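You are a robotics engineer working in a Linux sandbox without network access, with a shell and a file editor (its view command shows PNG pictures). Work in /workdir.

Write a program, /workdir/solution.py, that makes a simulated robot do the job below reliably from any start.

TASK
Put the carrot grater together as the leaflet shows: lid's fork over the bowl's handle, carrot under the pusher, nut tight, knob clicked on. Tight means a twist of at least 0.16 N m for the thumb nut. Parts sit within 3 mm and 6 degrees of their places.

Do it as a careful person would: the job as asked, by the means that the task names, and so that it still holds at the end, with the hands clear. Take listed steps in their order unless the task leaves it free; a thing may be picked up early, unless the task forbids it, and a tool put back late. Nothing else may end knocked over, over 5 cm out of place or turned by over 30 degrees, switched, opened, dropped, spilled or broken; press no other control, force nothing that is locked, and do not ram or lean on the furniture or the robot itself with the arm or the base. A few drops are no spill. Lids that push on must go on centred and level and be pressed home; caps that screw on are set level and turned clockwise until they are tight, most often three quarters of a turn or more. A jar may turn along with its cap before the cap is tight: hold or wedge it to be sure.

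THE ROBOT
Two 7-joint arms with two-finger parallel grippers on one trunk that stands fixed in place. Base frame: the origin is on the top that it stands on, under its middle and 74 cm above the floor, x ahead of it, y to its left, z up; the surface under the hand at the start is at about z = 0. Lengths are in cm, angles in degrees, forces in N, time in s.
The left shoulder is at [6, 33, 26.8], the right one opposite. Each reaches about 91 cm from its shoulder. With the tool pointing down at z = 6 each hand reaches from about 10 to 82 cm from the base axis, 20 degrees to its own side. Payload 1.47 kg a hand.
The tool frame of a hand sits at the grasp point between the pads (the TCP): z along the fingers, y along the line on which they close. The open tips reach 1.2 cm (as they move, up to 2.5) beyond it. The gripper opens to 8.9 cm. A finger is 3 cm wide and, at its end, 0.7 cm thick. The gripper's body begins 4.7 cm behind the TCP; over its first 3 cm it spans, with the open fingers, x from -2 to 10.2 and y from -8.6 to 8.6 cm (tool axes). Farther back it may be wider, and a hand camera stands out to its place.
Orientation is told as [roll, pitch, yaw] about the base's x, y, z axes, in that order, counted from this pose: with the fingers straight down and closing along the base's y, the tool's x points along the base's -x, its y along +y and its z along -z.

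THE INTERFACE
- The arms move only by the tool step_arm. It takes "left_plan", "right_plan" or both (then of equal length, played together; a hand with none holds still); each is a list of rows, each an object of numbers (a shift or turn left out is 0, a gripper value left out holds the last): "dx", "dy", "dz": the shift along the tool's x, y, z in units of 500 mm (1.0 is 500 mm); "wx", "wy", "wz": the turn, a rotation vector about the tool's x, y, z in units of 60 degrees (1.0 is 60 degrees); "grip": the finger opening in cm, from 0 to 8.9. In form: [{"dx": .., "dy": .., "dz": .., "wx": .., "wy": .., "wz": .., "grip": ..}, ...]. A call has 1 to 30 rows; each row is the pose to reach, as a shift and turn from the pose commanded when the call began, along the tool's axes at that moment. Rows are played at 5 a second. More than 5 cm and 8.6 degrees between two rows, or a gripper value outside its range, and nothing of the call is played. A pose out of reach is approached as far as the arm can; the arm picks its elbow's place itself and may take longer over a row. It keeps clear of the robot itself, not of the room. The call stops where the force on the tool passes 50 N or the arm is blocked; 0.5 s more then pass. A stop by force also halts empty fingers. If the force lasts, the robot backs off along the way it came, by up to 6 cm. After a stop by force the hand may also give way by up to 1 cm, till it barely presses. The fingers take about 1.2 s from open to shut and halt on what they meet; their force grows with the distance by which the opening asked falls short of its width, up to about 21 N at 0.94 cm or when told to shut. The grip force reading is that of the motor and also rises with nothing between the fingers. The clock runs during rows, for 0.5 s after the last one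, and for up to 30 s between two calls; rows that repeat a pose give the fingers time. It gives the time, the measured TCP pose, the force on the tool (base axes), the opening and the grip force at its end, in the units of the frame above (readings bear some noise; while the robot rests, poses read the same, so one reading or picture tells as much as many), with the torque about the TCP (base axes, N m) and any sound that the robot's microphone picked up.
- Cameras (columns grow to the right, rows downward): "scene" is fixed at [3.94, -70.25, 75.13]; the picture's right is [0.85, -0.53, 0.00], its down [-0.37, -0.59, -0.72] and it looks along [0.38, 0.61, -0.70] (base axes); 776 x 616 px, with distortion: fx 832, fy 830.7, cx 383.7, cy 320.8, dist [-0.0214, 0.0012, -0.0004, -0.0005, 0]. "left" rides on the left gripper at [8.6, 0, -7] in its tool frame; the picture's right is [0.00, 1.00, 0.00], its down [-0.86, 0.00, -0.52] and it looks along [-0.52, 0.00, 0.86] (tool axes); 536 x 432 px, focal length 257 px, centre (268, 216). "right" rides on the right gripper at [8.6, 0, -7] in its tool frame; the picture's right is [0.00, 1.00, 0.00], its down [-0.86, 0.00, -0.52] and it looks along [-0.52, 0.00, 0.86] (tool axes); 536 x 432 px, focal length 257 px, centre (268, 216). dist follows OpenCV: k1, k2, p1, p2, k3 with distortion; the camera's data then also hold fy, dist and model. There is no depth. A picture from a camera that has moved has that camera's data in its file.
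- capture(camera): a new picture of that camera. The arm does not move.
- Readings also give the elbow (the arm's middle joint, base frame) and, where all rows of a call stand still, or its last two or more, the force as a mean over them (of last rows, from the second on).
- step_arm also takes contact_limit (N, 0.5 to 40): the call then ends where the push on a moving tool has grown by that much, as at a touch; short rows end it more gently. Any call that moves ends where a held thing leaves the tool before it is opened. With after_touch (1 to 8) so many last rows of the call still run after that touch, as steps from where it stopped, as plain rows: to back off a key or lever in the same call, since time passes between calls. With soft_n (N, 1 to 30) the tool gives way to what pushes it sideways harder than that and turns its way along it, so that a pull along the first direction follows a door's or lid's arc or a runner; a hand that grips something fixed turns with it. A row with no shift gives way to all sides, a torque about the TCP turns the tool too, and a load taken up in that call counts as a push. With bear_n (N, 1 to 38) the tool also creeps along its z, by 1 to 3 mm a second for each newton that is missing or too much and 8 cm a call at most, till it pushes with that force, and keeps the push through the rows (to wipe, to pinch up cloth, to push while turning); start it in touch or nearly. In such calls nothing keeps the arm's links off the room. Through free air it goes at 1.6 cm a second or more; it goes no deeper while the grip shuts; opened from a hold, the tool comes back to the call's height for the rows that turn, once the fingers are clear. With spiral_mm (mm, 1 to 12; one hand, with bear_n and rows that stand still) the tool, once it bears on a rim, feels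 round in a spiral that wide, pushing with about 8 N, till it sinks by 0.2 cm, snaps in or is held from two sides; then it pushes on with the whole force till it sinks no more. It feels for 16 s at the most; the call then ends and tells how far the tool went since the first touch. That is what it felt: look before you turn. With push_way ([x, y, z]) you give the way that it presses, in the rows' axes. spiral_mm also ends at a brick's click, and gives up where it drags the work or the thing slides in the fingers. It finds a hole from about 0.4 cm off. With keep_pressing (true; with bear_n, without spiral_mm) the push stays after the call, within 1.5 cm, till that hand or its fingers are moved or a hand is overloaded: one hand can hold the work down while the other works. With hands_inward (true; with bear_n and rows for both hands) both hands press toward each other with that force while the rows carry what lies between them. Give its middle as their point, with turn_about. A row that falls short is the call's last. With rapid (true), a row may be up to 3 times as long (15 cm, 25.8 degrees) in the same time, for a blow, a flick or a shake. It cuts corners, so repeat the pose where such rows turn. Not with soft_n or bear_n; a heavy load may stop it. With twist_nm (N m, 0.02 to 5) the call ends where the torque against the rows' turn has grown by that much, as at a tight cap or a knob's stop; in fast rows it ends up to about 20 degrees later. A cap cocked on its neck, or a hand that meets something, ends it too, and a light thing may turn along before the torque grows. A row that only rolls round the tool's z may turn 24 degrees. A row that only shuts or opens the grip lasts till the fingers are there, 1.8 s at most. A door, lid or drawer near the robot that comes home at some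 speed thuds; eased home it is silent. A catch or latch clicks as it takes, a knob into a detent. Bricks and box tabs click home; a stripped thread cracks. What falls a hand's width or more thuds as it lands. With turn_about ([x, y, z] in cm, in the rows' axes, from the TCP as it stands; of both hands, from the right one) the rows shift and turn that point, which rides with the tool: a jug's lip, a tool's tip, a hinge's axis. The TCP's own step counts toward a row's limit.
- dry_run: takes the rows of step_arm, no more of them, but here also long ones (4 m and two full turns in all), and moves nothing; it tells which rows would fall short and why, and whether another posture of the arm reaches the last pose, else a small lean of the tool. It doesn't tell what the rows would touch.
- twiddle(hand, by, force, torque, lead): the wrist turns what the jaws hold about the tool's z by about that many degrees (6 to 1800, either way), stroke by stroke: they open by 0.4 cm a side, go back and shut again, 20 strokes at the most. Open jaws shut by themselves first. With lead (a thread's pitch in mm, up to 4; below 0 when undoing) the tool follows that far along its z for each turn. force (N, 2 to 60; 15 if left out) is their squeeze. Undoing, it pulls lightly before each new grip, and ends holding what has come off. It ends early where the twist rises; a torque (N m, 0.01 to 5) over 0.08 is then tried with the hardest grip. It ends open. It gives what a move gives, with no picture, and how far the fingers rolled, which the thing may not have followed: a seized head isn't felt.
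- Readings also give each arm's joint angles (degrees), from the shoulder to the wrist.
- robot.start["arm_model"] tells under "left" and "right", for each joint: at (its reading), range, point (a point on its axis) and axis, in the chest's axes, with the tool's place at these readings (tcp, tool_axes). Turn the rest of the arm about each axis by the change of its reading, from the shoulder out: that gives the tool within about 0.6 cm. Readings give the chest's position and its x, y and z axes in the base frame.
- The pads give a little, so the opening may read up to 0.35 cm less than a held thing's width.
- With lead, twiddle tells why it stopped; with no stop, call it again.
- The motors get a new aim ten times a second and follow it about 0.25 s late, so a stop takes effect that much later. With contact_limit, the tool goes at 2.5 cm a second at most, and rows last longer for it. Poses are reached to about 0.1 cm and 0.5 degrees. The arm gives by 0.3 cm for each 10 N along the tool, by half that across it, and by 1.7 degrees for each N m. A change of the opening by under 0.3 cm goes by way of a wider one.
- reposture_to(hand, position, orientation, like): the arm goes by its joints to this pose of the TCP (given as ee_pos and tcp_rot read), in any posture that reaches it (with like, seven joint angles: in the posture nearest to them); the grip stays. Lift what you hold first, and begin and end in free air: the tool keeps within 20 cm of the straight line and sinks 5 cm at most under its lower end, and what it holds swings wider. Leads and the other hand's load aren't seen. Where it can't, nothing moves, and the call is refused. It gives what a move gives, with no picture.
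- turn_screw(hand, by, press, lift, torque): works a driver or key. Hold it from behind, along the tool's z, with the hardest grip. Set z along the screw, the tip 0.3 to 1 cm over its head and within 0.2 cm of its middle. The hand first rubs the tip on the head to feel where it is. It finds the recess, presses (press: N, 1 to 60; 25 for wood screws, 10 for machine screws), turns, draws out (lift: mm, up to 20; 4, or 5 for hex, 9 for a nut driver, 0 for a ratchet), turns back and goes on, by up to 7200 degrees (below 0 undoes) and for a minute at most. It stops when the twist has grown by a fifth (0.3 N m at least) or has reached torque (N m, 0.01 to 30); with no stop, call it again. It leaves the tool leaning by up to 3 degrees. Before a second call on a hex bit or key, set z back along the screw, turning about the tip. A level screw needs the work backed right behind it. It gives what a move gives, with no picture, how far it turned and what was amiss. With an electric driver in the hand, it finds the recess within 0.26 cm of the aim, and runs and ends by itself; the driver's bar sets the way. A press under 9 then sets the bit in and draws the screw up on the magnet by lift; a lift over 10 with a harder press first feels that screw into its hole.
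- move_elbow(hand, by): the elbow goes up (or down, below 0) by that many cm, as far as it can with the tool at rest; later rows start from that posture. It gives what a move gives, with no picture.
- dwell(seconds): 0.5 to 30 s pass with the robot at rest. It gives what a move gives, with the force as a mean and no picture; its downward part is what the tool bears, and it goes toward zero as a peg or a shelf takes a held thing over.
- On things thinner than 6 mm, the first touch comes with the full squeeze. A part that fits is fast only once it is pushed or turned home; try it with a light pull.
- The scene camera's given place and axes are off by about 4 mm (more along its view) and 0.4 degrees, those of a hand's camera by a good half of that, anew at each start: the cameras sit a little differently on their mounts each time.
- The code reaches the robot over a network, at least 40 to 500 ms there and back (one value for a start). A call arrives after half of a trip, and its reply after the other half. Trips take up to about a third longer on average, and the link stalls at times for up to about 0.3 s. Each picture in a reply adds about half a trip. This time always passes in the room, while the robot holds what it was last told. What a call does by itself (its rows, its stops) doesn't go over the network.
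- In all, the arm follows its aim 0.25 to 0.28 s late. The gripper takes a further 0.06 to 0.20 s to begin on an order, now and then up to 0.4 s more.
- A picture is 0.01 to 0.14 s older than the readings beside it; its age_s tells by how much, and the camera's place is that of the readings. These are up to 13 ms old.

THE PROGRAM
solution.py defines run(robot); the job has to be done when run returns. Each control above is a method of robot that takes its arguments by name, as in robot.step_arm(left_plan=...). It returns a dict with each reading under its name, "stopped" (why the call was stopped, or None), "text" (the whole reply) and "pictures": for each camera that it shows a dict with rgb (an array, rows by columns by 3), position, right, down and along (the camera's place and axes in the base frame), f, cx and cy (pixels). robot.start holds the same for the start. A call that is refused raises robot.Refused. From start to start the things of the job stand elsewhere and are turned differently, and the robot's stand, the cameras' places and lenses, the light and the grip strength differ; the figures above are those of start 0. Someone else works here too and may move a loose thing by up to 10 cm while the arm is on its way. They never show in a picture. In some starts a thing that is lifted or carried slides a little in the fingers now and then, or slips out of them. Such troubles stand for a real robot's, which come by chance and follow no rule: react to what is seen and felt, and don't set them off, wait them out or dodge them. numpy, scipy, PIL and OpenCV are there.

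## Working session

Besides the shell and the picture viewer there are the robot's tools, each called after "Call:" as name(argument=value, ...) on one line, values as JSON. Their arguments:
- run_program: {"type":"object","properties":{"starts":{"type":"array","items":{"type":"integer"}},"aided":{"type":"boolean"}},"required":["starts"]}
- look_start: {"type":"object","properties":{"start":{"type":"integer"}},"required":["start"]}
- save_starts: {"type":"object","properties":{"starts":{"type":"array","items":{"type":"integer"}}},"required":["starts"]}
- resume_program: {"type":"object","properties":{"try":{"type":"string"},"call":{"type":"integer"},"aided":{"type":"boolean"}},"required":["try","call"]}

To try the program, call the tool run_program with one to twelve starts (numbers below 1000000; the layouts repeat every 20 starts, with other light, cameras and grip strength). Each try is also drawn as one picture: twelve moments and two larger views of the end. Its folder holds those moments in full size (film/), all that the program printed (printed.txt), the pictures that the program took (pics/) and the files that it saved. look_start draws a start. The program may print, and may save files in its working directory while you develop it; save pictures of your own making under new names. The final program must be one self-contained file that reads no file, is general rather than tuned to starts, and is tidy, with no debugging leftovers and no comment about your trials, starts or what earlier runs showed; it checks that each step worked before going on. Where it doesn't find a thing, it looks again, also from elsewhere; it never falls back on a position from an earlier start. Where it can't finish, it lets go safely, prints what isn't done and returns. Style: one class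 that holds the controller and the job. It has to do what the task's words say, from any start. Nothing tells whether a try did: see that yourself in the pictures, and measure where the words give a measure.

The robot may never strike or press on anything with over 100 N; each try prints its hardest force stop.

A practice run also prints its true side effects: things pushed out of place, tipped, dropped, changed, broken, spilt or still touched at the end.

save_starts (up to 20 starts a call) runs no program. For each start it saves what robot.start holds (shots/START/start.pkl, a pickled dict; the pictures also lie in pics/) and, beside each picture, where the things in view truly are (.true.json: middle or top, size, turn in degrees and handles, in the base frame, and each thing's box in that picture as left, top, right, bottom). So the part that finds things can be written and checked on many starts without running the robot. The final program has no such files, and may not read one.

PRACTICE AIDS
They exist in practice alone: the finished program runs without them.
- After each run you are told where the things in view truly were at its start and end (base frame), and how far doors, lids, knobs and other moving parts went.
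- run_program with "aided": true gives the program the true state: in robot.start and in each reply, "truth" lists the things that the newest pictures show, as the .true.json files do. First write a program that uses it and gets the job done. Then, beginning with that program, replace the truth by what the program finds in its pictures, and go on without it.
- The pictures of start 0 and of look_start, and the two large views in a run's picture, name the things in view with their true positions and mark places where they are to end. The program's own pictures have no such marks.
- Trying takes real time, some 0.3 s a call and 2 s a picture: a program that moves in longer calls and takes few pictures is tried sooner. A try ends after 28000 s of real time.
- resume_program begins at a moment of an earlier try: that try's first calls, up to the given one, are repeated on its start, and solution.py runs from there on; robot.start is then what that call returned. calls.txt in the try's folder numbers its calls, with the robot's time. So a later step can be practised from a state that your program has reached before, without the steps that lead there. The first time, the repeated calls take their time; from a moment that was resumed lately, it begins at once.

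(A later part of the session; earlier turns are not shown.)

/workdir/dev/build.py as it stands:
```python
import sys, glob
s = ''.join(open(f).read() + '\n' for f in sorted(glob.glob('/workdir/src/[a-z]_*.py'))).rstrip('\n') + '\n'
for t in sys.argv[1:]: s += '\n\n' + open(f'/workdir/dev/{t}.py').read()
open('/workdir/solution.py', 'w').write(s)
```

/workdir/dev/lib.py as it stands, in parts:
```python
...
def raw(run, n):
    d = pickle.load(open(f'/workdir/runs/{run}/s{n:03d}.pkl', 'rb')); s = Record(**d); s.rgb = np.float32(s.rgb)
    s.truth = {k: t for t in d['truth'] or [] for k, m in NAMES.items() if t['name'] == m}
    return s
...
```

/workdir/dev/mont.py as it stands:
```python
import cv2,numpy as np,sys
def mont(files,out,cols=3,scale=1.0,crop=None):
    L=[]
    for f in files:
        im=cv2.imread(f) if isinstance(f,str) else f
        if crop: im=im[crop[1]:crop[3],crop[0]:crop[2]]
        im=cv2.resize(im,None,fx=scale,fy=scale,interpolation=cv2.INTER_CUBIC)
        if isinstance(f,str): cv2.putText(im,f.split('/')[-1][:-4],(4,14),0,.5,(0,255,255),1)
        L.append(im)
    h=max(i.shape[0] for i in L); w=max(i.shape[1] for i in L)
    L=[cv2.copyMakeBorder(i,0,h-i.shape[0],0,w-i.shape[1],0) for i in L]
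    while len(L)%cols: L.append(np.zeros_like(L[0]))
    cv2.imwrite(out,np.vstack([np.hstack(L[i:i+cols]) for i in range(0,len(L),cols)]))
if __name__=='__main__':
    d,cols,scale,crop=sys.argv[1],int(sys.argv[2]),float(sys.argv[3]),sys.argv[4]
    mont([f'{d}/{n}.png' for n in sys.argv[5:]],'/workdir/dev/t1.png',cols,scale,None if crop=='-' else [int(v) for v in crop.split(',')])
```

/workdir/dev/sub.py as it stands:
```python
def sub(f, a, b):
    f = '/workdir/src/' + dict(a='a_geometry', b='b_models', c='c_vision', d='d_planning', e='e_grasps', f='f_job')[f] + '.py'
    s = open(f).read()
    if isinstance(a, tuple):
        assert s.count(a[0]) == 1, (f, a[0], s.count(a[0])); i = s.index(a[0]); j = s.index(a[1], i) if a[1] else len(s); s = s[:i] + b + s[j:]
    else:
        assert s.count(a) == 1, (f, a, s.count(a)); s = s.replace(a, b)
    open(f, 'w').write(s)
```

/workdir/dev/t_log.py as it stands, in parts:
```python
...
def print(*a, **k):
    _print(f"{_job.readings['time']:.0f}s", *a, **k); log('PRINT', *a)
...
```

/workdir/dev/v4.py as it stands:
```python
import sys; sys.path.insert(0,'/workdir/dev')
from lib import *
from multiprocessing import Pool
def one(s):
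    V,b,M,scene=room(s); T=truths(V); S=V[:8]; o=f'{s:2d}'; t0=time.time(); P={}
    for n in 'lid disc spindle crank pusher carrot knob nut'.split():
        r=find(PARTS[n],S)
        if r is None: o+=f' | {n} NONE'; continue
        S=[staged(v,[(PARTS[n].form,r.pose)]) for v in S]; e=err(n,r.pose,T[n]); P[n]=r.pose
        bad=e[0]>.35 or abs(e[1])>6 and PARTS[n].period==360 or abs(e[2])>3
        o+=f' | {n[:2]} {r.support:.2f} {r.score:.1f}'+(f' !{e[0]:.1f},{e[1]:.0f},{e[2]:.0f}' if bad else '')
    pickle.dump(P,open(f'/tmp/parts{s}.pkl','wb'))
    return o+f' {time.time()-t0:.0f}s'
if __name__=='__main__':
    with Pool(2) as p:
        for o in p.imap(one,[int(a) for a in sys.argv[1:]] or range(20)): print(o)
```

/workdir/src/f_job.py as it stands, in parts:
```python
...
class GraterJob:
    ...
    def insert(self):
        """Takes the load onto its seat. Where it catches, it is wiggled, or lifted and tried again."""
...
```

```bash
cd /workdir && export OMP_NUM_THREADS=1 OPENBLAS_NUM_THREADS=1; head -16 runs/038_start93/log.txt | cut -c1-170; head -14 runs/044_start93/log.txt | cut -c1-170; python3 -c "
import sys; sys.path.insert(0,'dev')
from lib import *
for r in ('038_start93','044_start93'): print([raw(r,n).truth.get('bowl',{}).get('centre') for n in range(1,18)])
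"; timeout 400 python3 dev/v4.py 8 0 14
```

```text
   0.0 > survey 
  21.8  #1 right [38.48 -6.21 26.54] h20 t-31
  24.4  #2 right [23.27 -6.92 26.05] h30 t-10
  28.3  #3 right [ 41.27 -35.07  26.56] h0 t-31
  31.6  #4 right [ 29.87 -45.46  24.7 ] h-20 t-0
  31.6  locate bowl <4> = False 
  31.6  > search bowl
  41.8   #5 right [38.57 -6.2  26.45] h20 t-31
  41.8   locate bowl <1> False = False 
  44.5   #6 right [23.15 -7.04 25.99] h30 t-10
  44.5   locate bowl <1> False = False 
  50.3   #7 right [ 41.25 -34.97  26.68] h-0 t-31
  50.3   locate bowl <1> False = False 
  53.7   #8 right [ 29.89 -45.53  24.66] h-20 t-0
  53.7   locate bowl <1> False = False 
  59.6   #9 right [40.13 -8.31 26.56] h60 t-31
   0.0 > survey 
  21.8  #1 right [38.55 -6.29 26.58] h20 t-31
  24.3  #2 right [23.24 -6.86 26.06] h30 t-10
  28.3  #3 right [ 41.26 -35.03  26.53] h-0 t-31
  31.6  #4 right [ 29.93 -45.46  24.7 ] h-20 t-0
  31.6  locate bowl <4> = True 
  42.2   #5 right [ 38.81 -16.27  20.03] h-74 t-10
  47.1   #6 right [ 35.41 -16.72  19.96] h-4 t-31
  52.5   #7 right [ 40.31 -15.19  20.04] h56 t10
  57.4   #8 right [ 39.49 -17.55  20.  ] h126 t-10
  57.4  calibrate right <4> = None [ 0.13 -0.04 -0.17 -0.17  0.01 -0.04] [ 39.19 -17.     0.99] y-90.0 l0.0
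  74.4  #9 left [44.31 35.02 26.52] h0 t-31
  77.8  #10 left [47.07 10.32 26.61] h-40 t-31
  80.9  #11 left [27.2   4.98 26.07] h-30 t-10
[[39.2, -18.4, 4.3], [39.2, -18.4, 4.3], [39.2, -18.4, 4.3], [39.2, -18.4, 4.3], [39.2, -18.4, 4.3], [39.2, -18.4, 4.3], [39.2, -18.4, 4.3], [39.2, -18.4, 4.3], [39.2, -18.4, 4.3], [39.2, -18.4, 4.3], [39.2, -18.4, 4.3], [39.2, -18.4, 4.3], [39.2, -18.4, 4.3], [39.2, -18.4, 4.3], [39.2, -18.4, 4.3], [39.2, -18.4, 4.3], [39.2, -18.4, 4.3]]
[[39.2, -18.4, 4.3], [39.2, -18.4, 4.3], [39.2, -18.4, 4.3], [39.2, -18.4, 4.3], [39.2, -18.4, 4.3], [39.2, -18.4, 4.3], [39.2, -18.4, 4.3], [39.2, -18.4, 4.3], None, [39.2, -18.4, 4.3], [39.2, -18.4, 4.3], None, [39.2, -18.4, 4.3], [39.2, -18.4, 4.3], [39.2, -18.4, 4.3], [39.2, -18.4, 4.3], [39.2, -18.4, 4.3]]
 8 | li 0.28 0.6 !1.8,-2,-6 | di 0.57 1.0 !1.1,-2,0 | sp 0.42 0.8 !1.6,-6,0 | cr 0.31 0.6 !1.1,0,0 | pu 0.24 0.6 !59.2,0,0 | ca 0.34 0.6 !1.4,0,0 | kn 0.33 0.7 !2.0,0,0 | nu 0.38 0.8 !81.7,-20,180 39s
 0 | li 0.65 1.0 | di 0.77 1.2 | sp 0.70 1.2 | cr 0.53 0.9 | pu 0.72 1.2 | ca 0.59 1.0 | kn 0.68 1.2 | nu 0.72 1.2 30s
14 | li 0.61 1.0 | di 0.73 1.2 | sp 0.70 1.1 | cr 0.62 1.0 | pu 0.78 1.2 | ca 0.73 1.2 | kn 0.79 1.3 | nu 0.62 1.1 29s
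```

```bash
cd /workdir && export OMP_NUM_THREADS=1 OPENBLAS_NUM_THREADS=1; rm /tmp/cal8.pkl; timeout 100 python3 dev/v4.py 8; timeout 450 python3 dev/g1.py | cut -c1-330
```

```text
 8 | li 0.65 1.0 | di 0.78 1.2 | sp 0.72 1.2 | cr 0.66 1.1 | pu 0.74 1.2 | ca 0.74 1.2 | kn 0.66 1.1 | nu 0.69 1.1 35s
 0 |sp l h14 t0>h-45 t-0? |di r h-116 t40>h-165 t40 |li l h-111 t30>h75 t30? |ca r h-3 t22>h-3 t22 VIA2.7 [ 38.9 -21.1   2.2] |ca l h-3 t-33>h90 t55 (6s) |pu l h-24 t0>h-30 t0 |cr l h40 t0>h-105 t-0 |nu l h-53 t-0>h-45 t0 |kn r h-5 t15>h-45 t15
 1 |sp l h5 t-15>h-60 t-15? |di r h-28 t44>h165 t40 |li l h109 t15>h45 t15? |ca l h-38 t-0>h-30 t-0 |pu l h17 t-0>h-30 t0 |cr l h-86 t-0>h-75 t0 |nu r h0 t30>h165 t30 |kn r h54 t0>h45 t-0
 2 |sp l h10 t-15>h-60 t-15? |di r h-79 t40>h165 t40 |li l h57 t30>h30 t30? |ca r h-29 t40>h135 t40 |pu l h-68 t-15>h-45 t-15 |cr l h-149 t0>h-105 t-0? |nu r h-19 t30>h120 t30 |kn r h-21 t15>h75 t15
 3 |sp l h-18 t0>h-45 t-0? |di r h-80 t40>h-60 t40 |li l h27 t15>h45 t15? |ca r h1 t22>h91 t22 VIA2.7 [22.  10.9  2.3] |ca l h-89 t43>h-105 t-45? c2.4 |pu l h11 t-0>h-45 t-0 |cr r h8 t30>h-60 t30 |nu r h18 t-0>h45 t-0 |kn r h-19 t15>h105 t15
 4 |sp l h-45 t0>h-45 t-0? |di r h-31 t45>h-180 t40 |li l h-31 t15>h45 t15? |ca l h-35 t0>h-30 t-0 |pu l h1 t-0>h-30 t-0 |cr l h-121 t-0>h75 t-0 |nu r h100 t0>h45 t0 |kn r h-165 t30>h-60 t30 (3s)
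 5 |sp l h-1 t-15>h-60 t-15? |di r h-138 t40>h150 t40 |li r h131 t15>h60 t15? |ca r h-22 t-0>h30 t-0 |pu r h20 t-0>h30 t0 |cr r h103 t30>h60 t30 |nu r h50 t-0>h30 t0? |kn r h2 t30>h-45 t30
 6 |sp l h-15 t-15>h-45 t-15? |di r h-77 t40>h180 t40 |li l h-83 t40>h165 t40? |ca r h-14 t15>h120 t15 |pu r h39 t-15>h45 t-15 |cr r h46 t30>h105 t30 |nu r h11 t-0>h45 t-0 |kn r h1 t2>h31 t2? VIA2.34 [32.3 12.8  2.2] |kn r h-149 t42>h60 t-45 (6s)
 7 |sp l h-84 t-43>h150 t55 c2.2 |di r h10 t40>h105 t40 |li l h-82 t-15>h-90 t-15? |ca r h2 t22>h2 t22 VIA2.7 [35.9  3.1  2.3] |ca l h2 t-33>h105 t55 c1.9 (6s) |pu l h-68 t-15>h-60 t-15 |cr r h68 t30>h60 t30 |nu r h67 t15>h75 t15? |kn r h15 t30>h-45 t30
 8 |sp l h-12 t-0>h-45 t-0? |di r h-69 t40>h165 t40 |li l h-93 t10>h60 t15? |ca r h3 t15>h150 t15 |pu r h69 t-15>h60 t-15 |cr r h99 t40>h-90 t40! c2.2 |nu r h51 t0>h45 t-0? |kn r h30 t-0>h45 t-0
 9 |sp l h-18 t-15>h-60 t-15? |di r h-128 t40>h135 t40 |li r h151 t15>h120 t15? |ca r h-14 t30>h105 t30 |pu r h19 t0>h30 t0 |cr r h-46 t0>h75 t-0 |nu r h2 t30>h105 t30 |kn r h1 t30>h-45 t30
10 |sp l h-40 t-15>h-60 t-15? |di r h-106 t40>h150 t40 |li r h150 t15>h45 t15? |ca r h-31 t0>h30 t-0 |pu r h39 t0>h30 t-0 |cr r h-35 t15>h-75 t15 |nu r h-32 t-0>h30 t0 |kn r h-30 t30>h-45 t30
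11 |sp l h-91 t-43>h105 t55 c2.2 |di r h-146 t44>h-60 t40 |li l h-39 t15>h45 t15? |ca r h31 t0>h45 t-0 |pu l h-45 t-0>h-45 t-0 |cr l h-29 t0>h-75 t0 |nu r h46 t0>h45 t-0 |kn r h15 t15>h105 t15
12 |sp l h-7 t0>h-45 t-0? |di r h-41 t43>h-60 t40 |li l h7 t15>h45 t15? |ca l h-35 t-15>h-75 t-15 |pu l h-29 t0>h-45 t0 |cr r h90 t40>h45 t40! c2.9 (13s) |nu r h14 t-0>h45 t0 |kn r h29 t15>h105 t15
13 |sp r h39 t-15>h45 t-15? |di r h77 t40>h105 t40 |li r h138 t15>h60 t15? |ca r h-89 t43>h75 t-45? c2.6 |pu l h-1 t-15>h-60 t-15 |cr r h-19 t30>h-60 t30 |nu r h24 t0>h30 t-0 |kn r h-21 t0>h15 t-0
14 |sp l h-17 t-15>h-15 t-15? |di r h134 t35>h-180 t40 |li l h-93 t15>h45 t15? |ca r h2 t2>h2 t2 VIA2.7 [ 44.9 -14.9   2.2] |ca l h2 t-33>h90 t55 (8s) |pu l h3 t-0>h-30 t-0 |cr l h-17 t0>h-90 t-0 |nu r h4 t-0>h45 t-0 |kn r h45 t0>h45 t-0
15 |sp l h-2 t-15>h-60 t-15? |di r h-95 t40>h180 t40 |li l h36 t15>h45 t15? |ca l h-30 t-0>h-45 t0 |pu l h-22 t-0>h-45 t-0 |cr r h-50 t30>h-60 t30 |nu r h135 t0>h45 t-0 |kn r h-0 t15>h105 t15
16 |sp l h-89 t-43>h90 t55 c2.4 |di r h-74 t40>h-165 t40 (4s) |li l h-102 t40>h165 t40? |ca r h-18 t30>h150 t30 |pu l h72 t-0>h-45 t-0 |cr r h58 t-0>h75 t-0 |nu r h19 t15>h-30 t15 |kn r h-15 t15>h-15 t15
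17 |sp l h-32 t-15>h-60 t-15? |di r h67 t35>h150 t40 |li l h-72 t40>h165 t40? |ca l h-31 t-0>h-45 t0 |pu l h29 t0>h-45 t-0 |cr l h9 t0>h-105 t-0 |nu r h-19 t-0>h45 t-0 |kn r h21 t30>h-60 t30
18 |sp l h-46 t0>h-45 t-0? |di r h-6 t41>h165 t40 |li l h46 t15>h45 t15? |ca l h0 t-15>h-75 t-15 |pu l h91 t38>h-60 t-45 c2.0 |cr r h-16 t-0>h105 t0 |nu r h32 t30>h165 t30 |kn r h135 t15>h-45 t15
19 |sp l h-3 t-12>h-93 t-12? VIA2.24 [22.4  7.6  3.3] |sp r h87 t-43>h-180 t55 c3.2 (6s) |di r h61 t33>h135 t40 |li l h-76 t-15>h-75 t-15? |ca r h-49 t30>h-60 t30 |pu l h93 t38>h-90 t-45 c1.9 |cr l h-123 t30>h-120 t30? c1.9 |nu r h26 t-0>h45 t-0 |kn r h2 t15>h-30 t15
```

```bash
cd /workdir && export OMP_NUM_THREADS=1 OPENBLAS_NUM_THREADS=1; cat /tmp/t2.py; timeout 500 python3 /tmp/t2.py
```

```text
import sys; sys.path.insert(0,'/workdir/dev')
from g3 import *
def one(a):
    run,name,turn,xy=a
    j=job(run,first(run,name)); put(j,name,turn,xy if xy is None else j.places['bowl'][:2,3]+xy)
    return run[4:]+' '+chain_(j,name)
flip=pose(turn=(0,-9.5,0))@pose(turn=(180,0,0))
A=[('037_start61','crank',spin(h)@flip,None) for h in (0,100,200)]+[('044_start1094','crank',spin(12)@flip,np.array([0,-33])),('037_start70','crank',spin(290)@flip,None)]
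A+=[('044_start1042','crank',spin(-82),np.array([-9.2,-.2])),('037_start61','nut',spin(0),np.array([-9.4,0])),('037_start63','nut',spin(0),np.array([-6.6,-6.6])),('037_start63','knob',spin(0),np.array([-6.6,-6.6])),('037_start63','carrot',spin(0),np.array([-6.8,-6.8]))]
with Pool(2) as p:
    for o in p.imap(one,A): print(o,flush=True)
start61 crank [ 20.9  -10.38   2.65] y180.0 l170.5: | l w1.34 s1.2 [ 27.4 -10.4   4.7] h180 t-45 > [ 33.9 -19.2   7.8] h150 t57 c4.3 (14s) | r w2.38 s2.2 [ 39.4 -22.4   3.8] h-45 t-0 > [39.2  3.  17.3] h74 t-0 c0.8 (1s)
start61 crank [ 24.33 -13.25   2.65] y-80.0 l170.5: | r w1.34 s2.2 [23.1 -6.3  4.3] h100 t36 > [ 35.9 -24.1   8.5] h70 t-67 c2.7 (12s) | r w2.38 s2.2 [ 37.9 -18.4   3.8] h55 t-0 > [39.2  3.  17.3] h74 t-0 c0.8 (1s)
start61 crank [26.56 -9.39  2.65] y20.0 l170.5: | l w1.34 s1.2 [ 19.6 -11.9   3.8] h-160 t45 > [ 34.1 -20.5   8.9] h-10 t-57 c3.5 (35s) | r w2.38 s2.2 [ 39.7 -21.5   3.8] h-25 t-0 > [39.2  3.  17.3] h74 t-0 c0.8 (1s)
start1094 crank [ 36.39 -25.55   1.63] y-168.0 l170.5: | r w1.34 s2.2 [ 42.4 -24.3   4.1] h12 t36 > [ 41.8 -24.7   7.4] h72 t-67 c2.8 (12s) | r w2.38 s2.2 [ 43.8 -18.4   3.7] h57 t-0 > [39.2  8.2 17.3] h75 t-0 c0.9 (1s)
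start70 crank [ 26.11 -35.98   2.64] y110.0 l170.5: | r w1.34 s2.2 [ 28.3 -42.1   4.6] h-70 t45 > [33.7  3.7  7.8] h140 t-57 c2.1 (11s) | r w2.38 s2.2 [28.9  7.8  3.7] h125 t0 > [ 39.2 -16.9  17.4] h75 t-0 c0.9 (1s)
start1042 crank [29.58 -9.47  0.98] y-82.0 l0.0: | r w0.67 s1.2 [ 29.4 -15.4   5.1] h8 t-15 > [34.2  8.4  5.1] h98 t-15 c2.9 (19s) | r w2.38 s2.2 [28.3  8.6  3.7] h173 t-0 > [ 39.2 -11.8  17.3] h75 t-0 c1.1 (1s)
start61 nut [29.84  3.03  1.02] y0.0 l0.0: | l w2.48 s2.0 [28.8  3.   4.1] h180 t15 > [39.9  3.8 19.6] h45 t15 c2.3 (6s)
start63 nut [32.63 -8.58  1.04] y0.0 l0.0: | l w2.48 s2.0 [31.9 -9.3  4.1] h-135 t15 > [39.9 -1.3 19.7] h45 t15 c2.4 (5s)
start63 knob [32.58 -8.6   1.04] y0.0 l0.0: | l w2.34 s2.2 [31.4 -9.8  4.3] h-135 t30 > [39.4 -6.3 18.9] h75 t30 c1.9 (7s)
start63 carrot [32.37 -8.78  1.04] y0.0 l0.0: | l w2.78 s1.2 [32.4 -8.8  5. ] h-135 t-0 > [39.3  2.7 14.6] h-45 t-0 c1.6 (5s)
```

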